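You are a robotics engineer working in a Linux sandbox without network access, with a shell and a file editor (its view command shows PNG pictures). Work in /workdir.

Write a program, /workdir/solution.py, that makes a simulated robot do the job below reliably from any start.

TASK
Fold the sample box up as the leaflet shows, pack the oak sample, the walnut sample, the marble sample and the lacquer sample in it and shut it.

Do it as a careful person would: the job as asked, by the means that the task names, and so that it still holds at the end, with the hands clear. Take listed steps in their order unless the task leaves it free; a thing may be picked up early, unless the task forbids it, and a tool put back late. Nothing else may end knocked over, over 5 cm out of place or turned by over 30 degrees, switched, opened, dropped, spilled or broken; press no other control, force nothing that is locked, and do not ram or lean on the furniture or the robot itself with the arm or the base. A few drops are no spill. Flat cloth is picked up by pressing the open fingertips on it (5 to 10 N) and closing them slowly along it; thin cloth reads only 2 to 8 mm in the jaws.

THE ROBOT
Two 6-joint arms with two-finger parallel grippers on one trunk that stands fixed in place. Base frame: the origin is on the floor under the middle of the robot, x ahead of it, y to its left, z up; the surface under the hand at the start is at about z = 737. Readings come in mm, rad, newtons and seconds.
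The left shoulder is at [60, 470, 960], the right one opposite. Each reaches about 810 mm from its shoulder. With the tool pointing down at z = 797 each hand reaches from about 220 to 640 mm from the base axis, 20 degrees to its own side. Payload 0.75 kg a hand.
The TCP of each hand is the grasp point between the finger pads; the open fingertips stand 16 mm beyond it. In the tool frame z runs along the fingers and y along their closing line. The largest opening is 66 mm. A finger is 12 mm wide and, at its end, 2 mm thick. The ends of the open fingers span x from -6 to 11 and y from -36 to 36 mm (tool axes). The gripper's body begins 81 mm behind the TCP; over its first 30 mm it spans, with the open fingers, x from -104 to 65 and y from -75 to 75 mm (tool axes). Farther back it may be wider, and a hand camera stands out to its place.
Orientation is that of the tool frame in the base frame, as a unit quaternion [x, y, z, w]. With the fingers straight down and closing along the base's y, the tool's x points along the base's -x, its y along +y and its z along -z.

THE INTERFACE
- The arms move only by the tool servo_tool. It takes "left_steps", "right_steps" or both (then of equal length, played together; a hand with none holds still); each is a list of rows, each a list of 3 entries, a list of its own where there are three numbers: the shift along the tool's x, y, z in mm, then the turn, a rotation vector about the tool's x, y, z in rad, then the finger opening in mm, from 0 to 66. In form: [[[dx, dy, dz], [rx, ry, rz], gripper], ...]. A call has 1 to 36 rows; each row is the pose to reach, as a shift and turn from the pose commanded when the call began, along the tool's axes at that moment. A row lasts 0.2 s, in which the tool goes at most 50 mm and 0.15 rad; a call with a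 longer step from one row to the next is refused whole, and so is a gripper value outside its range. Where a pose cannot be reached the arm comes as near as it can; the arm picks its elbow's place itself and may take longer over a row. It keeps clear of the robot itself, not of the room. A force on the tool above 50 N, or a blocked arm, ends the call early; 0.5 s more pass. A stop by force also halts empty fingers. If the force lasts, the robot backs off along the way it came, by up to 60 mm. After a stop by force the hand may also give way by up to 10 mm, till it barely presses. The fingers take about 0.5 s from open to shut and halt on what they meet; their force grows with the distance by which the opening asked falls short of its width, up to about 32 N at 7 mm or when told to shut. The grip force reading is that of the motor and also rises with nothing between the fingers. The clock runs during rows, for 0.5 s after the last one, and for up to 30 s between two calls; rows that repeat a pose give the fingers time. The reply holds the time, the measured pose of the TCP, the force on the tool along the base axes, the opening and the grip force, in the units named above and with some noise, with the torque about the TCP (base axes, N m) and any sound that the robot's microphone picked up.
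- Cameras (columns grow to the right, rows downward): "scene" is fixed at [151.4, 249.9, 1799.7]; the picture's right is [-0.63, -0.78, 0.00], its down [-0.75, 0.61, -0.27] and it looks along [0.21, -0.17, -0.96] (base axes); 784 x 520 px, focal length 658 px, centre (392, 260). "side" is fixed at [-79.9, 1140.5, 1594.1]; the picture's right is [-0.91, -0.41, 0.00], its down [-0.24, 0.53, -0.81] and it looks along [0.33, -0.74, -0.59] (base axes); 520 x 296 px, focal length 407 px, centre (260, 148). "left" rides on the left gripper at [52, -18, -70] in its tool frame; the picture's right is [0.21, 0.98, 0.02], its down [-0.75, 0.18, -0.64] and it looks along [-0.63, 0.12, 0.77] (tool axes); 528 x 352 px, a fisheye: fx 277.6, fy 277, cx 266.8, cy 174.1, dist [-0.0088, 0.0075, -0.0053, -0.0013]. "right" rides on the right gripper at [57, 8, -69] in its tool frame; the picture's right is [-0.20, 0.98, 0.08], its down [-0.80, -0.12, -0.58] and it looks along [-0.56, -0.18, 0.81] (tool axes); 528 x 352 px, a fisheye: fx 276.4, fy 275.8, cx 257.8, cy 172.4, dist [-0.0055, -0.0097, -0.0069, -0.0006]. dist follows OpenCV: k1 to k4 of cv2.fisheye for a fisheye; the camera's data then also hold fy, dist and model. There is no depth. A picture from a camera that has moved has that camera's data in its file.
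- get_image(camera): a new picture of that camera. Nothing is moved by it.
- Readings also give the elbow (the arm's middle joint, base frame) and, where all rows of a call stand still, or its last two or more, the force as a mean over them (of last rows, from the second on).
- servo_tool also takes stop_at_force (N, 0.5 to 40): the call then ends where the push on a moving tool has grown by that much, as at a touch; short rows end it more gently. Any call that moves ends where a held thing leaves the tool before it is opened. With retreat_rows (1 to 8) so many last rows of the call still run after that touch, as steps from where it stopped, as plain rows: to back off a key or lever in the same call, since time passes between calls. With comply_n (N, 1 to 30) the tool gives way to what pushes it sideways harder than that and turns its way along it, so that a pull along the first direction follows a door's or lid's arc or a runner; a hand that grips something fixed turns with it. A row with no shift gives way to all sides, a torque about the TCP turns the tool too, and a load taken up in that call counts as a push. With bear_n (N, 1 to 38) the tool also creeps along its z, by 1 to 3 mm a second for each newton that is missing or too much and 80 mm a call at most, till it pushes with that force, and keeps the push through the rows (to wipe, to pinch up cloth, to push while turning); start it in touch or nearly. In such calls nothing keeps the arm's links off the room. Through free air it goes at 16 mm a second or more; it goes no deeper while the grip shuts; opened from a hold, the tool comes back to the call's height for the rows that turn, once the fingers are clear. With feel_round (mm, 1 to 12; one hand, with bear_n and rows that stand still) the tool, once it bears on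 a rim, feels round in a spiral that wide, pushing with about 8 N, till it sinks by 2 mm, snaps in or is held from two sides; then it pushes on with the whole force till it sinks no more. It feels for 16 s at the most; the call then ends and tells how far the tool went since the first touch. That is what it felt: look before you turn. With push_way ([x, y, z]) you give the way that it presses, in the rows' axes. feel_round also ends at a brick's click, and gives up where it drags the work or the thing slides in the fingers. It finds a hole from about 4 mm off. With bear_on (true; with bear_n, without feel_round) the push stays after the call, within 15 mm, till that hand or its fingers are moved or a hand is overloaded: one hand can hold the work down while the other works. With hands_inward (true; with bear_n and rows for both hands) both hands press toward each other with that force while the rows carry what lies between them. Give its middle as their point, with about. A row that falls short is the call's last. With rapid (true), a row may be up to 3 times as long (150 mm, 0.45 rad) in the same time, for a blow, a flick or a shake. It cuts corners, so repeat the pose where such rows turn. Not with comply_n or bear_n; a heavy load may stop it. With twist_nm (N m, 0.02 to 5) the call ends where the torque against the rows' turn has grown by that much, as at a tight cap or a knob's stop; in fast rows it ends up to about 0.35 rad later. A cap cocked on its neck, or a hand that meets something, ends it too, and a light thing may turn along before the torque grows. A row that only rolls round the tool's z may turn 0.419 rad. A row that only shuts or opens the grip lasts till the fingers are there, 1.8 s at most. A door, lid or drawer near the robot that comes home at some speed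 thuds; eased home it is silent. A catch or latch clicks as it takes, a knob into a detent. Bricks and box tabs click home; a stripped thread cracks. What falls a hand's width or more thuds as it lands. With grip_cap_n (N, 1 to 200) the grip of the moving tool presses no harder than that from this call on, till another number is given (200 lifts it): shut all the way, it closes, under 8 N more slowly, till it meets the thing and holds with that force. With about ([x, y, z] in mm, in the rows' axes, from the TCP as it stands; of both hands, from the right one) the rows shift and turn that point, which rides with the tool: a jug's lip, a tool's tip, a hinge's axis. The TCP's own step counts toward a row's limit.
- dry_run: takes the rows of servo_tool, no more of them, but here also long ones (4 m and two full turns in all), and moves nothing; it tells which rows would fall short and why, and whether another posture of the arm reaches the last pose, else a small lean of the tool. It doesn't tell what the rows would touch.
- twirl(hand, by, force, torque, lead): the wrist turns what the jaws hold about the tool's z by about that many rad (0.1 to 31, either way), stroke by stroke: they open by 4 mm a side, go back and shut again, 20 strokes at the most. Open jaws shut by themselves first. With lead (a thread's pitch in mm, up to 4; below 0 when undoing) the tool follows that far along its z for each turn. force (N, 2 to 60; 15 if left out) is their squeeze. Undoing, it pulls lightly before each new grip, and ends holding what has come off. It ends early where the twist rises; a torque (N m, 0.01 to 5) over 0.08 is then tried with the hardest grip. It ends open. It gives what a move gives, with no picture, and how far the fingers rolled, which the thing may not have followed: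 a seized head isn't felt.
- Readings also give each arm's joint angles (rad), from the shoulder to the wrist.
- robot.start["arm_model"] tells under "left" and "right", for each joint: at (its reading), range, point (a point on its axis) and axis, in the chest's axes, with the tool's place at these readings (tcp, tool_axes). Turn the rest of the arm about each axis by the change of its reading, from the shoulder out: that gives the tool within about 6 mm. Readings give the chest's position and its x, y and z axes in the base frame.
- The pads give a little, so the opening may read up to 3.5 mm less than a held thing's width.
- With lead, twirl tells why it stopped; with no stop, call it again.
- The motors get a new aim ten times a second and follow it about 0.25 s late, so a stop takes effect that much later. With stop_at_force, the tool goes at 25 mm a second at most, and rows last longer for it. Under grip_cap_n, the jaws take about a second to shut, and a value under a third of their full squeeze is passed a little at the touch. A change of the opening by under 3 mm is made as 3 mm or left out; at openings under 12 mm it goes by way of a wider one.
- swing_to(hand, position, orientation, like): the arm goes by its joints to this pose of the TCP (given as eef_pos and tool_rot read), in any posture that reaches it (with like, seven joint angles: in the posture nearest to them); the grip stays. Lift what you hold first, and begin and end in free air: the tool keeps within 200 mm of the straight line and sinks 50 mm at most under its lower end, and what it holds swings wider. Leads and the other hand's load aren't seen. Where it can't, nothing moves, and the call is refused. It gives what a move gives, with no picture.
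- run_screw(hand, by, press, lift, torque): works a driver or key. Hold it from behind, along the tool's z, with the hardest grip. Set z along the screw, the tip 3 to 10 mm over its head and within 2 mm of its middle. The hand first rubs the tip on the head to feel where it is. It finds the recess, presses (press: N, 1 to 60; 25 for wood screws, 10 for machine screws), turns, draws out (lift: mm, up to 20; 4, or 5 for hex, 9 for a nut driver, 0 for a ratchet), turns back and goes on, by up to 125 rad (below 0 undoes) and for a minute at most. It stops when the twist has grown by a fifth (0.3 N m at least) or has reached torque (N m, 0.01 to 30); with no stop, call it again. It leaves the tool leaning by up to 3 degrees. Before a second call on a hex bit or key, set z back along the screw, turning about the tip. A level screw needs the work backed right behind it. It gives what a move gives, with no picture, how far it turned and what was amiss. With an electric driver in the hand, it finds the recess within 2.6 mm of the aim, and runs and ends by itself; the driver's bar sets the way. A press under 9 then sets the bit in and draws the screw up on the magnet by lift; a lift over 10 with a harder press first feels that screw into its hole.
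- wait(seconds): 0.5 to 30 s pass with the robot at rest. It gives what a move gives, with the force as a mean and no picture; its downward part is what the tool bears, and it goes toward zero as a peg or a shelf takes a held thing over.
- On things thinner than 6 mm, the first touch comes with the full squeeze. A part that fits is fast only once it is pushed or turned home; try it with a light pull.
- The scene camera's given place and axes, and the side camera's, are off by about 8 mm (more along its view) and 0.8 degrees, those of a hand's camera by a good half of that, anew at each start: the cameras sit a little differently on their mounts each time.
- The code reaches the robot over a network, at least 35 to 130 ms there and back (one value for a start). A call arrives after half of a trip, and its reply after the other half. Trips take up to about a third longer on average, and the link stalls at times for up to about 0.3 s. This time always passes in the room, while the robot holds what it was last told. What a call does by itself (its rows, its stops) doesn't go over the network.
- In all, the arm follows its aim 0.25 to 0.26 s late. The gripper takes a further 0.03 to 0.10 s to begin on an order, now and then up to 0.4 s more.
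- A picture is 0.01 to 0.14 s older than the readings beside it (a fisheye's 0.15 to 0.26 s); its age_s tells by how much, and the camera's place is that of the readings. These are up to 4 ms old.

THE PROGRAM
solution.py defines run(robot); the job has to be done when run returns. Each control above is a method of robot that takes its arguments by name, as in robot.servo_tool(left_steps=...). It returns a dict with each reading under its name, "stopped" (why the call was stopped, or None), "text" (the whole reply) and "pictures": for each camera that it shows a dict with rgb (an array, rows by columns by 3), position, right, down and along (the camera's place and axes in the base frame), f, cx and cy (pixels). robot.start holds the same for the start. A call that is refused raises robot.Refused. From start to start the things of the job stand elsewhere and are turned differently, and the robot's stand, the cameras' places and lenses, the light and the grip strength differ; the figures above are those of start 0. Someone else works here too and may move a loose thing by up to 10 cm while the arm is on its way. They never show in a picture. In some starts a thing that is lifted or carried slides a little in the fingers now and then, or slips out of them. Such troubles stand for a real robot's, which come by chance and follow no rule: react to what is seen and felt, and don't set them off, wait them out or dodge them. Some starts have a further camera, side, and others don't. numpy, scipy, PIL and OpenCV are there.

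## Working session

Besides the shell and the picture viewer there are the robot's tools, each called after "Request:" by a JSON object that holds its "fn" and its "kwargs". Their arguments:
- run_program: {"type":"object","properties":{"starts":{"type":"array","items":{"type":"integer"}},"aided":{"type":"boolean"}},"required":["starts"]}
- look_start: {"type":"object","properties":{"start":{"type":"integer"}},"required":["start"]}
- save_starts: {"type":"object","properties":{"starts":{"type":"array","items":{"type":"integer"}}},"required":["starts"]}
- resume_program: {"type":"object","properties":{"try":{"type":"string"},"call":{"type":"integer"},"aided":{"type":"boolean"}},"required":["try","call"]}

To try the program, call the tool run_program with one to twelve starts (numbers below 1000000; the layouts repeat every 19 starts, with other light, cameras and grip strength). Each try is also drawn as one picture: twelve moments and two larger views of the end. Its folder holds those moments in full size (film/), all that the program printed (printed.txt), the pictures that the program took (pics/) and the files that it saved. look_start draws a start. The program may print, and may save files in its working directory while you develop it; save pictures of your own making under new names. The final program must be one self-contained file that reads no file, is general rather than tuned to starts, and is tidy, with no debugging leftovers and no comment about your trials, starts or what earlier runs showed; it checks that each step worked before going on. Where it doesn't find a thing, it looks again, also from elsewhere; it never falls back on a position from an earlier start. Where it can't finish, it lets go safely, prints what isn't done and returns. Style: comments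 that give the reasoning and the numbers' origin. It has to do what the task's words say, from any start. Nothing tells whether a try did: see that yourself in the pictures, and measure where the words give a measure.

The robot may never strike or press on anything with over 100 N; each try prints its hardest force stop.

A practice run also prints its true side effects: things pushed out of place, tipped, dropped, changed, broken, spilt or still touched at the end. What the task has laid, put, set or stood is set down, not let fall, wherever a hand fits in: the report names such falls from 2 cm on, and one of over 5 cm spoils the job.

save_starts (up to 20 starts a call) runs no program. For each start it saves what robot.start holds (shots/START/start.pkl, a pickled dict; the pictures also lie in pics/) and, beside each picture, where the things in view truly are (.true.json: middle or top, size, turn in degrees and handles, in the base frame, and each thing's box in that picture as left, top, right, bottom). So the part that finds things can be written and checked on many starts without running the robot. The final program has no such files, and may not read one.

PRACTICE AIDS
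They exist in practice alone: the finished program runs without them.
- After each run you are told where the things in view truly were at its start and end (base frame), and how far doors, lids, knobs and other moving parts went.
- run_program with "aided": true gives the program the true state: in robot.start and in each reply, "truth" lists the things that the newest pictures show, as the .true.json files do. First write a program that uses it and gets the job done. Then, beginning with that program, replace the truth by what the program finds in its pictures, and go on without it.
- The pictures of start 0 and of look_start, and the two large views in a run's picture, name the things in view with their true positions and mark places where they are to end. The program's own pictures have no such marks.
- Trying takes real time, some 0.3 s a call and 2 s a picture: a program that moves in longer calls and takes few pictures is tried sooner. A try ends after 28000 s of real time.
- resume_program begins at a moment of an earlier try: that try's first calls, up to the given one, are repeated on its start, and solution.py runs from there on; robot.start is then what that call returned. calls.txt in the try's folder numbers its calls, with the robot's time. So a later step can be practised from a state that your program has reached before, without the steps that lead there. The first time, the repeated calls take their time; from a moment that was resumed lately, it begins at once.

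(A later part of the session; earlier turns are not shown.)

```bash
cd /workdir && cat src/c_table.py src/d_bench.py
```

```text
# ---------------------------------------------------------------- table and samples

def merged(views, grid, heights):
    """Map of 1 where things lie at all of the heights, -1 for bare table, 0 for unseen."""
    total = weights = 1e-9
    for view in views:
        places = [view.project(grid.at_height(z)) for z in heights]
        seen = np.all([sample_at(view.hidden, uv, 1) == 0 for uv in places], axis=0)
        # A near camera shows more detail.
        weight = seen * (view.focal[0] / norm(grid.at_height(heights[0]) - view.p)) ** 4
        total = total + weight * np.min([sample_at(view.thing, uv) for uv in places], axis=0)
        weights = weights + weight
    return np.float32(total / weights * (weights > 1e-6))


def largest_part(mask):
    labels, count = ndimage.label(mask)
    return labels == 1 + np.argmax(np.bincount(labels.ravel(), minlength=2)[1:]) if count else mask


class Table:
    """Where the table's top is, and what stands on it besides the blank and the samples."""

    def __init__(self, views, blank):
        grid = WORK_AREA
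        self.z = blank.place[2]
        things = merged(views, grid, [self.z])
        covered = ndimage.binary_dilation(filled(grid.uv(blank.rim()[0]), grid.shape))
        bare = ndimage.binary_opening(things < -0.3, iterations=2)
        bare &= largest_part(bare | ndimage.binary_dilation(covered, iterations=2))
        top = np.zeros(grid.shape, np.uint8)
        cv2.fillConvexPoly(top, cv2.convexHull(np.argwhere(bare)[:, ::-1].astype(np.int32)), 1)
        # Distance from the table's edge, negative beyond it.
        self.inside = grid.cell * (ndimage.distance_transform_edt(top)
                                   - ndimage.distance_transform_edt(1 - top))
        # Whatever is wider than two samples is the leaflet's stand.
        stand = ndimage.binary_closing(things > 0.3, iterations=1) & (top > 0) & ~covered
        stand &= ndimage.binary_dilation(ndimage.binary_erosion(stand, iterations=10),
                                         np.ones((3, 3)), iterations=14)
        stand = ndimage.binary_fill_holes(stand)
        stand[-1, -1] = True  # so that distances exist even without a stand
        self.from_stand = grid.cell * ndimage.distance_transform_edt(~stand)
        # It rises by 265 mm over 193 mm, away from the blank.
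        back = grid.cell * ndimage.distance_transform_edt(~covered)
        heights = np.minimum(1.4 * (back - back[stand].min()), 265)
        self.obstacles = vec(*[(*grid.xy[i, j], self.z + z, 12)
                               for i, j in np.argwhere(stand) if i % 4 == j % 4 == 0 and back[i, j] < 300
                               for z in np.arange(heights[i, j] - 12, -13, -60)]).reshape(-1, 4)

    def bare(self, blank):
        """Points of the top that neither the blank nor the stand cover."""
        covered = filled(WORK_AREA.uv(blank.rim()[0]), WORK_AREA.shape)
        return WORK_AREA.at_height(self.z)[(self.inside > 5) & (self.from_stand > 10) & (covered == 0)][None]

    @staticmethod
    def read(distances, points):
        cells = np.round(WORK_AREA.uv(points)[..., ::-1]).astype(int)
        cells = np.clip(cells, 0, np.subtract(WORK_AREA.shape, 1))
        return distances[cells[..., 0], cells[..., 1]]


# `yaw` is the bearing of a sample's short sides, along which the jaws close on it.
Sample = namedtuple("Sample", "p yaw size colour score")
SAMPLE_SIZE = vec(47, 60, 18)
SAMPLE_AREA = Grid((150, -540), (780, 700), 3)
# Red and blue against green, and lightness against the table, as logarithms; these
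# are means over pictures in various light. The order is the one of the task.
SAMPLE_COLOURS = {"oak": vec(0.13, -0.32, 0.3), "walnut": vec(0.25, -0.26, -0.3),
                  "marble": vec(0, -0.03, 0.52), "lacquer": vec(-0.27, -0.16, 0.03)}


def sample_points(sample, offsets):
    """Points given along a sample's short side, its long side and up from its foot."""
    return sample.p + np.asarray(offsets, float) @ rot_z(sample.yaw).T


def sample_balls(samples):
    middles = [sample_points(sample, list(product((-13, 13), (-20, 0, 20), [5]))) for sample in samples]
    return np.vstack([NO_BALLS] + [np.column_stack([points, np.full(6, 16)]) for points in middles])


def spot_blocks(views, things, grid, z):
    """Blocks of a sample's size in a map of things, the best matches first."""
    offsets = Grid((-48, -48), (49, 49), grid.cell).xy
    shapes, scores = list(product((0.94, 1, 1.06, 1.12), range(0, 180, 4))), []
    for scale, yaw in shapes:
        outside = (abs(offsets @ rot_z(yaw)[:2, :2]) - SAMPLE_SIZE[:2] * scale / 2).max(axis=2)
        block, ring = np.interp(outside, [-2, 1], [1, 0]), np.interp(outside, [0, 2, 6, 8], [0, 1, 1, 0])
        scores.append(cv2.filter2D(things, -1, 0.65 * block / block.sum() - 0.35 * ring / ring.sum()))
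    score, shape, found = np.max(scores, axis=0), np.argmax(scores, axis=0), []
    while score.max() > 0.55:
        cell = np.unravel_index(score.argmax(), score.shape)
        scale, yaw = shapes[shape[cell]]
        sample = Sample(vec(*grid.xy[cell], z), yaw, SAMPLE_SIZE * scale, None, score.max())
        top = sample_points(sample, Grid((-16, -22), (17, 23), 4).at_height(SAMPLE_SIZE[2]))
        colours = np.vstack([view.seen_at(view.colour, top) for view in views])
        found.append(sample._replace(colour=np.median(colours, axis=0)))
        score[norm(grid.xy - sample.p[:2]) < 44] = 0
    return found


def spot_samples(views, table, blank, grid):
    """The samples that lie on the bare table."""
    things = merged(views, grid, [table.z + 2, table.z + SAMPLE_SIZE[2] - 2])
    elsewhere = ((table.read(table.inside, grid.xy) < -8) | (table.read(table.from_stand, grid.xy) == 0)
                 | (filled(grid.uv(blank.rim()[0]), grid.shape) > 0))
    things[elsewhere] = -0.2
    return spot_blocks(views, things, grid, table.z)


def name_samples(found, names):
    """Give each name to the block whose colour fits it, all names taken together."""
    unlike = vec(*[[norm((sample.colour - SAMPLE_COLOURS[name]) * [1, 1, 0.5]) + 0.5 * (1 - sample.score)
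                    for sample in found] for name in names]).reshape(len(names), len(found))
    return {names[i]: found[j] for i, j in zip(*linear_sum_assignment(unlike)) if unlike[i, j] < 0.45}


# ---------------------------------------------------------------- looking and reaching

FLIPS = (1, -1)
CAMERA_ON_HAND = vec(52, 0, -84)  # from the fingertips, near enough for aiming it


def view_pose(arm, eye, target, roll):
    """Pose of a hand whose camera is at `eye` and sees `target` beyond the fingertips."""
    line = eye - target
    R = (tipped(bearing(line), np.degrees(np.arccos(line[2] / norm(line))))
         @ hand_axes(bearing(arm.shoulder - target) - 90 + roll) @ rot_y(20))
    return Pose(eye - R @ CAMERA_ON_HAND, R, OPEN)


class Bench:
    """What is known of the things on the table, and the moves that all steps share."""

    def __init__(self, robot):
        self.rig = Rig(robot)
        self.blank = Blank((0, 0, TABLE_Z), 0)
        self.table = None
        self.samples, self.packed = {}, {}
        self.sightings = []  # views of the flat blank, for the calibration
        self.scene_camera = None  # its corrected place and axes
        self.unsure = []  # creases that were worked on since the last look
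        self.last_look = self.rig.left, 0, 20
        self.holder = None  # the arm that holds the box down

    def things(self):
        return np.vstack([self.blank.balls(), sample_balls(self.samples.values())])

    def picture(self, arm=None):
        camera = arm.name if arm else "scene"
        view = View(self.rig.call("get_image", camera=camera)["pictures"][camera], self.rig, arm)
        if not arm and self.scene_camera:
            view.p, view.R = self.scene_camera
            view.develop()
        rim, outward, _ = self.blank.rim()
        view.learn_colours(self.table.bare(self.blank) if self.table else WORK_AREA.at_height(TABLE_Z),
                           (rim - 10 * outward)[None])
        return view

    def view_from(self, arm, eye, target, roll=0):
        """A picture from as near to `eye` as the arm gets."""
        def make(nearer, higher, turn):
            place = eye + level(bearing(arm.shoulder - eye)) * (too_far + nearer) + UP * higher
            return [view_pose(arm, place, target, roll + turn)]

        too_far = max(norm((eye - arm.shoulder)[:2]) - 620, 0)
        way = self.rig.best(self.rig.ways(
            arm, make, product((0, 30, 60, 100, 150, 210), (0, 60, 120), (0, 40, -40, 80, -80)),
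            lambda nearer, higher, turn: 0.1 * (nearer + higher) + 0.05 * abs(turn), self.things()), "look")
        self.rig.travel(arm, way.poses[0], way.q, self.things())
        return self.picture(arm)

    def survey(self, stations):
        """Picture the flat blank with both hands, and calibrate the arms on it."""
        blank, views = self.blank.folded({}), []
        for arm in self.rig.arms:
            self.rest(self.rig.other(arm))
            for y, height, roll in stations:
                views.append(self.view_from(arm, blank.to_base((0, y, height)), blank.to_base((0, y, 0)), roll))
        self.rest(arm)
        search_blank(views, blank)
        sightings = [(view, blank) for view in views]
        matched, sought, _ = calibrate(self.rig, self.sightings + sightings, (40, 30, 20, 10, 5, 3, 3))
        DEV.log("survey", matched, sought, DEV.off(blank))  # DEV
        if matched < max(500, 0.7 * sought):
            raise Setback("the flat blank was not recognised")
        self.sightings += sightings
        self.blank.place, self.blank.yaw, self.rig.table_z = blank.place.copy(), blank.yaw, blank.place[2]
        for view in views:
            view.develop()
        return views

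    def expect(self, angles):
        """Note where creases should come to rest; the next look measures them."""
        self.blank.angle.update(angles)
        self.unsure += [panel for panel in angles if panel not in self.unsure]

    def look(self, arm, y, z=20):
        """Measure the box from two places over a point on its middle line."""
        self.last_look = arm, y, z
        eyes = [self.blank.to_base((x, y + 40 * arm.side, z + 240)) for x in (-90, 90)]
        eyes.sort(key=lambda eye: norm(eye - arm.goal.p))
        views = [self.view_from(arm, eye, self.blank.to_base((0, y, z))) for eye in eyes]
        self.measure(views)

    def measure(self, views):
        DEV.before(self, views)  # DEV
        found = track(views, self.blank, self.unsure)
        DEV.after(self, found)  # DEV
        if not found:
            raise Setback("the box does not lie as expected")
        self.unsure = []

    def rest(self, arm):
        """Take a hand out of the other's way and out of the scene camera's sight."""
        if arm is self.holder:
            self.release()

        def make(y, z):
            return [Pose(vec(290, y * arm.side, z), hand_axes(90), OPEN)]

        way = self.rig.best(self.rig.ways(arm, make, product((380, 480), (960, 1040)),
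                                          lambda y, z: 0.02 * (y + z), self.things()), "rest")
        if norm(arm.goal.p - way.poses[0].p) > 20:
            self.rig.travel(arm, way.poses[0], way.q, self.things())

    def reach(self, way, offset):
        """Travel to a place `offset` from a way's first pose, then go straight to that."""
        arm, first = way.arm, way.poses[0]
        self.rig.travel(arm, arm.drawn_in(shifted(first, offset)), way.q, self.things())
        self.rig.move(arm, [first], step=15)
        self.rig.settle(arm)

    def leave(self, arm, offset):
        arm.push = np.zeros(3)
        self.rig.move(arm, [arm.drawn_in(shifted(arm.goal, offset))], step=12, touching=True)

    def release(self):
        if self.holder:
            arm, self.holder = self.holder, None
            self.leave(arm, UP * (self.blank.place[2] + 80 - arm.goal.p[2]))

    def alone(self, purpose, ways):
        """Choose among the ways of a one-handed step, with the other hand at rest."""
        self.release()
        if ways:
            arm = max(ways, key=lambda way: self.rig.merit(way, way.margin)).arm
            self.rest(self.rig.other(arm))
            ways = [way for way in ways if way.arm is arm]
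        return self.rig.best(ways, purpose)

    def holds(self, arm, spots):
        """Ways to press both fingertips on one of the spots (y, z), the first ones best."""
        def make(spot, closing, lean, flip, width):
            pose = self.blank.touch(vec(0, *spot), closing, lean * arm.side, 0, flip, width)
            return [shifted(pose, UP * 10), pose]

        return self.rig.ways(
            arm, make, product(spots, (0, 30 * arm.side), (0, 15, 28, 40, 50), FLIPS, (OPEN, 24)),
            lambda spot, closing, lean, flip, width: 3 * spots.index(spot) + 0.05 * lean - 0.1 * width,
            self.things()[norm(self.things()[:, :3] - self.blank.to_base((0, *WALL_TOP))) > 60]
            if WALL_TOP in spots else self.things())

    def held(self, purpose, ways, spots, look_at):
        """Choose a way and a hold that keep clear of each other, and hold the box down.

        Returns the way as it is after a look at the box in that hold.
        """
        rig = self.rig
        holder = rig.other(rig.best(ways, purpose).arm)
        holds = self.holds(holder, spots)
        if not holds:
            raise Setback(f"no hand reaches to hold the box to {purpose}")

        def in_place(hold):
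            return (self.holder is holder and norm(hold.poses[1].p - holder.goal.p) < 12
                    and abs(hold.q - holder.goal_q).max() < 0.12 and hold.poses[1].width == holder.goal.width)

        def room(way, hold):
            return min(way.margin, hold.margin + 10, gap(way.balls, hold.balls) + 10)

        way, hold = max(product(ways, holds), key=lambda pair: (
            rig.merit(pair[0], room(*pair)) - pair[1].cost + 10 * in_place(pair[1])))
        DEV.log("held", purpose, way.option, round(way.margin), hold.option, round(hold.margin), round(room(way, hold)), in_place(hold))  # DEV
        if room(way, hold) < -10:
            raise Setback(f"the hands are in each other's way to {purpose}")
        if not in_place(hold):
            self.rest(way.arm)
            self.release()
            self.reach(hold, UP * (70 - hold.option[0][1]))
            self.holder, holder.push = holder, -UP * HOLD_FORCE
            rig.move(holder, hold.poses[1:])
            self.look(way.arm, *look_at)
        return way._replace(poses=way.make(*way.option))

    def let_go(self):
        """Free both hands from whatever they touch, the holding one last."""
        for arm in sorted(self.rig.arms, key=lambda arm: arm is self.holder):
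            if arm is not self.holder and (arm.goal.p[2] < self.blank.place[2] + 60
                                           or gap(arm.balls(arm.q, arm.width), self.things()) < 15):
                arm.push = np.zeros(3)
                self.rig.move(arm, [opened(shifted(arm.pose, UP * 2), arm.width + 20)], dwell=2, touching=True)
                self.leave(arm, 20 * UP - 50 * arm.goal.R[:, 2])
            self.rest(arm)


HOLD_FORCE = 22  # the table's friction then takes some 10 N sideways
WALL_TOP = (-83, 51)  # y and z of the locked front wall's top
```

```bash
cd /workdir && cat src/e_fold.py
```

```text
# ---------------------------------------------------------------- folding

# A crease bends elastically by 14 degrees and yields beyond. Held for some seconds,
# it comes to rest at 0.6 of the farthest angle that it was bent to.
KEPT, SET_TIME = 0.6, 14


def check(bench, panel, low, high):
    if not low <= bench.blank.angle[panel] <= high:
        raise Setback(f"the {panel} stands at {bench.blank.angle[panel]:.0f} degrees")


def overbend(bench, panel, rest):
    """How far to bend a crease for it to rest at an angle; farther if it fell short before."""
    short = rest - bench.blank.angle[panel]
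    return (rest + (min(short, 8) if short < 25 else 0)) / KEPT


def pry(bench, arm, panel, length, inset, places):
    """Raise a flat panel's edge, so that a finger gets under it.

    One fingertip presses on the card `inset` short of the crease and the other draws
    the edge toward it, `length` beyond; then the hand tips over with the edge.
    """
    blank, rig = bench.blank, bench.rig
    _, outward, crease, _ = PANELS[panel]
    span = length + inset

    def make(along, lean, flip):
        def at(tilt, width, z=2, back=0):
            point = level(outward) * (crease - inset - back) + level(outward + 90) * along + UP * z
            return blank.touch(point, outward, lean, tilt, flip, width, -1)

        wide = min(span + 8, OPEN)
        return [at(-2, wide, 10), at(-2, wide), *[at(tilt, span - tilt / 8) for tilt in (-2, 10, 20, 30, 42)],
                at(30, OPEN, 8, 3), at(10, OPEN, 8, 5)]

    way = bench.alone(f"lift the {panel}", rig.ways(
        arm, make, product(places, (0, 10, -10, 20, -20, 30, -30), FLIPS),
        lambda along, lean, flip: 0.05 * abs(along) + 0.6 * abs(lean), sample_balls(bench.samples.values())))
    bench.reach(way._replace(poses=[shifted(way.poses[0], UP * 20)]), UP * 40)
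    bench.measure([bench.picture(arm)])
    above, down, shut, *tipping, loose, clear = way.make(*way.option)
    rig.move(arm, [above], step=15)
    rig.settle(arm)
    bench.expect({panel: 28})
    arm.push = -UP * 16
    rig.move(arm, [down], dwell=1)
    # 10 N holds the edge by friction and does not crush it.
    rig.move(arm, [opened(shut, 0)], dwell=6, grip_cap_n=10)
    DEV.state(bench, "shut", arm)  # DEV
    if arm.width > length - 12:
        rig.move(arm, [opened(pose, 0) for pose in tipping])
    DEV.state(bench, "tipped", arm)  # DEV
    if arm.width > length - 12:
        rig.wait(6)
        arm.push = np.zeros(3)
        rig.move(arm, [opened(shifted(arm.goal, UP * 2), OPEN), loose, clear], touching=True, grip_cap_n=200)
    bench.leave(arm, UP * 45)
    bench.look(arm, level(outward)[1] * crease)


def fold_side(bench, side):
    """Leaflet, step 2: a finger pushes a side wall up and over."""
    blank, rig, arm = bench.blank, bench.rig, bench.rig.left
    _, outward, crease, _ = PANELS[side]
    if blank.angle[side] < 14:
        pry(bench, arm, side, 48, 8, (0, 30, -30, 60, -60))
        check(bench, side, 14, 100)
    over = np.linspace(92, overbend(bench, side, 83), 5)

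    def make(y, lean, flip):
        def at(angle, r, tilt, less=(0, 0)):
            out, z = r * cos_sin(angle) + CARD / 2 * cos_sin(angle - 90) + (crease, CARD / 2) - less
            return blank.touch(level(outward) * out + (0, y, z), outward, lean, tilt, flip, 60, 1)

        # Up to upright the edge rides on the pad, 11 mm above its tip; then the tip pushes.
        return [at(7, 53, -8), *[at(angle, 48, -8, (4, 11)) for angle in (19, 35, 50, 65, 80)],
                *[at(angle, 37, 0) for angle in over]]

    if blank.angle[side] < 77:
        ways = rig.ways(arm, make, product((25, 45, 65), (0, 10, 20, 30, -10, -20, -30), FLIPS),
                        lambda y, lean, flip: 0.1 * y + 0.15 * abs(lean), sample_balls(bench.samples.values()))
        way = bench.held(f"fold the {side}", ways, [(-40, 2), (-60, 2), (-105, 2)], [0])
        bench.reach(way, UP * 60)
        bench.expect({side: 83, **{ear: blank.angle[ear] for ear in PANELS if PANELS[ear].parent == side}})
        inward = -level(outward + blank.yaw)
        arm.push = 2 * inward
        rig.move(arm, way.poses[1:7], step=5)
        arm.push = 3 * inward - 4 * UP
        rig.move(arm, way.poses[7:], step=5)
        rig.insist(arm)
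        DEV.state(bench, "over", arm)  # DEV
        rig.wait(SET_TIME)
        arm.push = np.zeros(3)
        rig.move(arm, way.poses[-2:5:-1] + [shifted(way.poses[6], -18 * inward)], step=8, touching=True)
        bench.leave(arm, UP * 35)
        bench.look(arm, 0)
    check(bench, side, 77, 100)


def fold_ear(bench, ear):
    """Leaflet, step 3: jaws that do not quite grip turn an ear in about its crease."""
    blank, rig = bench.blank, bench.rig
    side = PANELS[ear].parent
    back = PANELS[ear].outward > 0
    # A back ear that is short of square jams the back wall; the front wall pushes its own in.
    arm, rest, least = (rig.left, 93, 87) if back else (rig.right, 86, 76)
    edge = (level(PANELS[side].outward) * 137.5 + level(PANELS[ear].outward) * 118)[:2]
    over = overbend(bench, ear, rest)

    def make(lean, flip):
        def at(angle, lead, width, pulled=0):
            def pinch(angles):
                return blank.folded(angles).pinch(ear, edge, PANELS[side].outward, 0, flip, width)

            top = pinch({ear: angle, side: blank.angle[side] - pulled}).p
            R = tipped(bearing(arm.shoulder - top), lean) @ pinch({ear: angle + lead, side: 90}).R
            return Pose(top + 13 * R[:, 2], R, width)

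        # The side is pulled out a little, or the ear would catch on the flat wall's edge.
        start = blank.angle[ear]
        first = [at(angle, lead, 9, 7) for angle, lead in ((-3, 0), (0, 18), (25, 18)) if start < 20]
        return [at(start, 0, 36), at(start, 0, 9), *first,
                *[at(angle, 18, 9) for angle in np.linspace(max(start, 40), over, 7)],
                at(125, 18, 9), at(108, 12, 9), at(rest, 0, 9), at(rest, 0, 25)]

    if blank.angle[ear] < least:
        ways = rig.ways(arm, make, product((0, 8, 15, 22, 30), FLIPS), lambda lean, flip: 0.7 * lean)
        spots = [(-40, 2), (-60, 2), (-105, 2)] if back else [(40, 2), (65, 2), (110, 2), (150, 2)]
        way = bench.held(f"fold the {ear}", ways, spots, [edge[1]])
        bench.reach(way, UP * 40)
        bench.expect({ear: rest})
        rig.move(arm, way.poses[1:2], dwell=3, grip_cap_n=200)
        rig.move(arm, way.poses[2:-4], step=6, touching=True)
        rig.insist(arm)
        DEV.state(bench, "over", arm)  # DEV
        rig.wait(SET_TIME)
        rig.move(arm, way.poses[-4:], step=8, dwell=2, touching=True)
        bench.leave(arm, UP * 40)
        bench.look(arm, edge[1] * 0.7)
    check(bench, ear, least, 110)


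def front_strip(wall, curl, along, off):
    """Point in the box frame, `along` the inner wall and `off` its outer face.

    `wall` is the front wall's angle and `curl` the sum of the two creases at its top,
    of which the outer one yields first.
    """
    top = np.interp(curl, [0, 28, 108, 180], [0, 14, 95, 90])
    out, z = (48.1 * cos_sin(wall) + 6.9 * cos_sin(wall + top) + along * cos_sin(wall + curl)
              + off * cos_sin(wall + curl - 90))
    return vec(0, -86.5 - out, CARD / 2 + z)


def straddle(blank, rear, front, lean, flip):
    """The pose with one fingertip on each of two points in the box's middle plane."""
    tilt = bearing((front - rear)[1:] * [-1, 1])
    return blank.touch(rear, -90, lean, tilt, flip, norm(front - rear), -1)


def fold_front(bench):
    """Leaflet, steps 4 and 5: raise the front wall, roll it over the ears and lock it.

    The back of one finger pushes the strip up and over. Then the other finger backs
    the wall, and the jaws close the inner wall on it.
    """
    blank, rig, arm = bench.blank, bench.rig, bench.rig.right
    creases = ("front wall", "wall top", "inner wall")
    if sum(blank.angle[panel] for panel in creases) < 14:
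        pry(bench, arm, "inner wall", 46.5, 12, (0,))
        check(bench, "inner wall", 14, 100)

    def make(lean, flip):
        rising = [blank.touch(front_strip(wall, curl, along, 3), -90, lean, tilt, flip, width, -1)
                  for wall, curl, along, tilt, width in (
                      (0, 8, 54, -40, 0), (0, 15, 37, -40, 0), (15, 22, 37, -40, 20), (30, 22, 37, -38, 50),
                      (45, 22, 37, -36, 62), (60, 25, 37, -36, 62), (75, 30, 37, -36, 62),
                      (90, 45, 37, -36, 62), (92, 70, 37, -36, 62), (92, 95, 37, -36, 62))]
        closing = [straddle(blank, front_strip(92, curl, 37, 1.5) + (0, -1, 3), vec(0, -88, 16), lean, flip)
                   for curl in range(105, 181, 15)]
        return rising + closing + [rocked(closing[-1], 20)]

    def rocked(pose, angle):
        top, R = blank.to_base((0, -88, 49)), tipped(blank.yaw + 90, angle)
        return Pose(top + R @ (pose.p - top), R @ pose.R, 0)

    ways = rig.ways(arm, make, product((0, 10, -10, 20, -20, 30, -30), FLIPS), lambda lean, flip: 0.6 * abs(lean),
                    sample_balls(bench.samples.values()))
    # The holder has let go by the time of the last four poses.
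    ways = [way._replace(balls=way.balls[:len(way.balls) * 13 // 17]) for way in ways]
    way = bench.held("fold the front wall", ways, [(40, 2), (65, 2), (110, 2)], [-110])
    bench.reach(way, UP * 50 - level(blank.yaw + 90) * 15)
    bench.expect(dict.fromkeys(creases, 90))
    rig.clicks = 0
    rig.move(arm, way.poses[1:8], step=6, touching=True, grip_cap_n=200)
    DEV.state(bench, "up", arm)  # DEV
    arm.push = 2 * level(blank.yaw + 90) - 6 * UP
    rig.move(arm, way.poses[8:12], step=5)
    DEV.state(bench, "curl", arm)  # DEV
    bench.rest(bench.holder)
    rig.move(arm, way.poses[12:-1], step=5)
    rig.move(arm, [opened(arm.goal, 0)], dwell=3)
    DEV.state(bench, "pinch", arm)  # DEV
    # Rocking the pinched wall inward brings its tabs down into their slots.
    pinched, arm.push = arm.pose, -14 * UP
    for angle in (8, 12, 16, 20, 24, 28):
        if rig.clicks < 2:
            rig.move(arm, [rocked(pinched, angle)], turn=0.05, dwell=1)
            DEV.state(bench, f"rock {angle}", arm)  # DEV
    arm.push = np.zeros(3)
    rig.move(arm, [opened(arm.goal, 30), opened(pinched, 30)], dwell=2, touching=True)
    bench.leave(arm, UP * 65)
    if rig.clicks:
        bench.blank.angle.update({panel: 90 for panel in PANELS if "side" in panel or "front ear" in panel})
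    bench.look(arm, -60)
    if not rig.clicks:
        raise Setback("the front wall's tabs did not click home")
    check(bench, "front wall", 80, 100)


def lid_slope(blank):
    """The lid's angle with the table: 0 when flat, 180 when shut."""
    return blank.angle["back wall"] + blank.angle["lid"]


def lid_point(blank, along, panel="lid"):
    """The point of the box frame on the outside of lid or flap, `along` from its crease."""
    R, shift = blank.frames()[panel]
    return blank.to_box(R @ vec(0, PANELS[panel].crease + along, 0) + shift)


def look_at_lid(blank):
    return lid_point(blank, 110)[1:]


BOX_HOLDS = [(0, 2), (-25, 2), WALL_TOP]


def raise_back_wall(bench):
    """Leaflet, step 6: lift the lid by its flap; the back wall's crease, being farthest, yields."""
    blank, rig, arm = bench.blank, bench.rig, bench.rig.left
    if lid_slope(blank) + blank.angle["flap"] < 14:
        pry(bench, arm, "flap", 39.5, 8, (0, 30, -30))
        check(bench, "flap", 14, 100)

    def make(lean, flip):
        def at(wall, lid, slope, width=7):
            angles = {"back wall": wall, "lid": lid, "flap": slope - wall - lid}
            return blank.folded(angles).pinch("flap", (0, 316), 90, lean, flip, width)

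        # The hand clears the table at 45 degrees and stays within reach up to 75.
        start = max(blank.angle["back wall"], 0)
        first = shifted(at(start, 0, 45, 34), UP * 2)
        return [shifted(first, level(blank.yaw + 90) * 25), first,
                *[at(start + (90 - start) * part, 6 * part, 45 + 30 * part) for part in np.linspace(0, 1, 10)],
                at(75, 3, 68), at(64, 0, 60), at(53, 0, 53), at(53, 0, 53, 50)]

    if blank.angle["back wall"] < 35:
        ways = rig.ways(arm, make, product((0, 15, -15, 30, -30), FLIPS), lambda lean, flip: 0.3 * abs(lean))
        way = bench.held("raise the back wall", ways, BOX_HOLDS, [240])
        bench.reach(way, UP * 50)
        bench.expect({"back wall": 52, "lid": 0, "flap": 0})
        rig.move(arm, way.poses[1:3], step=6, dwell=3, touching=True, grip_cap_n=200)
        DEV.state(bench, "grip", arm)  # DEV
        rig.move(arm, way.poses[3:-4], step=12, touching=True)
        DEV.state(bench, "over", arm)  # DEV
        rig.wait(SET_TIME)
        rig.move(arm, way.poses[-4:], step=12, dwell=3, touching=True)
        bench.leave(arm, -45 * arm.goal.R[:, 2])
        bench.look(arm, *look_at_lid(blank))
    check(bench, "back wall", 35, 100)


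def fold_in_jaws(bench, panel, point, rest, least, lid_to=None):
    """Leaflet, step 7: grip a wing or the flap of the raised lid and turn it with the hand.

    The lid would dodge a push, but not a twist. It may be led to the slope `lid_to`
    meanwhile, to keep the hand within reach.
    """
    blank, rig, arm = bench.blank, bench.rig, bench.rig.left
    over = overbend(bench, panel, rest)

    def make(lean, flip):
        start, wall = blank.angle[panel], blank.angle["back wall"]
        low = wall if lid_to is None else min(wall, lid_to - blank.angle["lid"])

        def at(angle, wall, width=0):
            return blank.folded({panel: angle, "back wall": wall}).pinch(panel, point, 90, lean, flip, width)

        end = min(wall, low + 12)
        return [at(start, wall, 50),
                *[at(start + (over - start) * part, wall + (low - wall) * part) for part in np.linspace(0, 1, 9)],
                at((over + rest) / 2, low), at(rest, end), at(rest, end, 30)]

    if blank.angle[panel] < least:
        ways = rig.ways(arm, make, product((0, 15, -15, 30, -30), FLIPS), lambda lean, flip: 0.5 * abs(lean))
        way = bench.held(f"fold the {panel}", ways, BOX_HOLDS, look_at_lid(blank))
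        bench.reach(way, -(360 - point[1]) * way.poses[0].R[:, 2])
        bench.expect({"back wall": blank.angle["back wall"], panel: rest})
        rig.move(arm, way.poses[1:2], dwell=4, touching=True, grip_cap_n=200)
        DEV.state(bench, "grip", arm)  # DEV
        rig.move(arm, way.poses[2:-3], step=8, touching=True)
        DEV.state(bench, "over", arm)  # DEV
        rig.wait(SET_TIME)
        rig.move(arm, way.poses[-3:], step=8, dwell=3, touching=True)
        bench.leave(arm, -(360 - point[1]) * arm.goal.R[:, 2])
        bench.look(arm, *look_at_lid(blank))
    check(bench, panel, least, 100)


def shut_lid(bench):
    """Leaflet, step 8: bring the lid over, tuck the flap in and press the lid flush."""
    blank, rig = bench.blank, bench.rig
    if lid_slope(blank) < 100:
        swing_lid_over(bench)
    # The tuck pushes the box backward, so the left fingertips stand behind it as a stop.
    stops = rig.ways(rig.left, lambda lean, flip: [blank.touch(vec(0, y, z), 0, lean, 0, flip)
                                                   for y, z in ((112, 6), (97, 3), (97, 0))],
                     product((45, 55), FLIPS), lambda lean, flip: 0.1 * lean)
    way = rig.best(stops, "back the box")
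    bench.reach(way, -90 * way.poses[0].R[:, 2])
    rig.move(rig.left, way.poses[1:2], step=5, touching=True)
    rig.left.push = -12 * UP
    rig.move(rig.left, way.poses[2:])
    DEV.state(bench, "stop", rig.left)  # DEV
    bench.release()
    bench.look(rig.right, -20, 90)
    tuck_flap(bench)
    bench.leave(rig.left, UP * 70 + level(blank.yaw + 90) * 40)
    bench.rest(rig.left)
    bench.look(rig.right, -40, 50)
    if not 176 < lid_slope(blank) < 186:
        raise Setback("the lid is not flush")


def lid_at(blank, slope, flap=None):
    """The box with its lid at a slope; the back wall gives way first, up to upright."""
    wall = min(slope - 6, 90)
    return blank.folded({"back wall": wall, "lid": slope - wall, "flap": flap or blank.angle["flap"]})


def swing_lid_over(bench):
    """Two fingertips push the lid from behind till it stays leaning over the box."""
    blank, rig, arm = bench.blank, bench.rig, bench.rig.left

    def make(last_lean, flip):
        def at(slope):
            lean = np.interp(slope, [40, 150], [62, last_lean])
            return blank.touch(lid_point(lid_at(blank, slope), 125), 0, lean, 0, flip)

        return [*map(at, np.linspace(lid_slope(blank) - 9, 150, 12)), *map(at, (135, 120, 105, 90))]

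    ways = rig.ways(arm, make, product((38, 48, 58), FLIPS))
    way = bench.held("swing the lid over", ways, [WALL_TOP], look_at_lid(blank))
    bench.reach(way, -70 * way.poses[0].R[:, 2])
    bench.expect({"back wall": 75, "lid": 36})
    rig.move(arm, way.poses[1:-4], step=12, touching=True)
    DEV.state(bench, "over", arm)  # DEV
    rig.wait(SET_TIME)
    rig.move(arm, way.poses[-4:], step=12, touching=True)
    DEV.state(bench, "free", arm)  # DEV


def tuck_flap(bench):
    """One fingertip lowers the lid while the other bends the flap in behind the front wall.

    The flap has to be past 96 degrees to get in. It then springs back against the wall,
    which holds the lid shut.
    """
    blank, rig, arm = bench.blank, bench.rig, bench.rig.right

    def make(lean, flip):
        def on_lid(box, tilt):
            return blank.touch(lid_point(box, 140), -90, lean, tilt, flip, OPEN, -1)

        def on_both(slope, flap):
            box = lid_at(blank, slope, flap)
            return straddle(blank, lid_point(box, 140), lid_point(box, 23, "flap"), lean, flip)

        start = lid_slope(blank)
        clear = blank.folded({"lid": blank.angle["lid"] - 4})
        return [on_lid(clear, -10), *[on_lid(lid_at(blank, slope), -18) for slope in np.linspace(start, 158, 5)[1:]],
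                on_both(158, 70), on_both(158, 95), on_both(158, 118), on_both(165, 118), on_both(171, 112),
                straddle(blank, vec(0, -53, 64), vec(0, -83, 56), lean, flip),
                straddle(blank, vec(0, -53, 51), vec(0, -83, 51), lean, flip)]

    way = rig.best(rig.ways(arm, make, product((0, 10, -10, 20, -20, 30, -30), FLIPS),
                            lambda lean, flip: 0.4 * abs(lean)), "tuck the flap in")
    bench.reach(way, -45 * way.poses[0].R[:, 2])
    bench.expect({"back wall": 90, "lid": 90})
    rig.move(arm, way.poses[1:5], step=10, touching=True, grip_cap_n=200)
    DEV.state(bench, "low", arm)  # DEV
    arm.push = 5 * level(blank.yaw + 90) - 2 * UP
    rig.move(arm, way.poses[5:8], step=4, dwell=2)
    rig.insist(arm)
    DEV.state(bench, "bent", arm)  # DEV
    rig.move(arm, way.poses[8:10], step=4)
    DEV.state(bench, "in", arm)  # DEV
    arm.push = -4 * UP
    rig.move(arm, way.poses[10:], step=4)
    rig.insist(arm)
    DEV.state(bench, "flush", arm)  # DEV
    rig.wait(SET_TIME)
    blank.angle["flap"] = 90
    bench.leave(arm, UP * 50)
```

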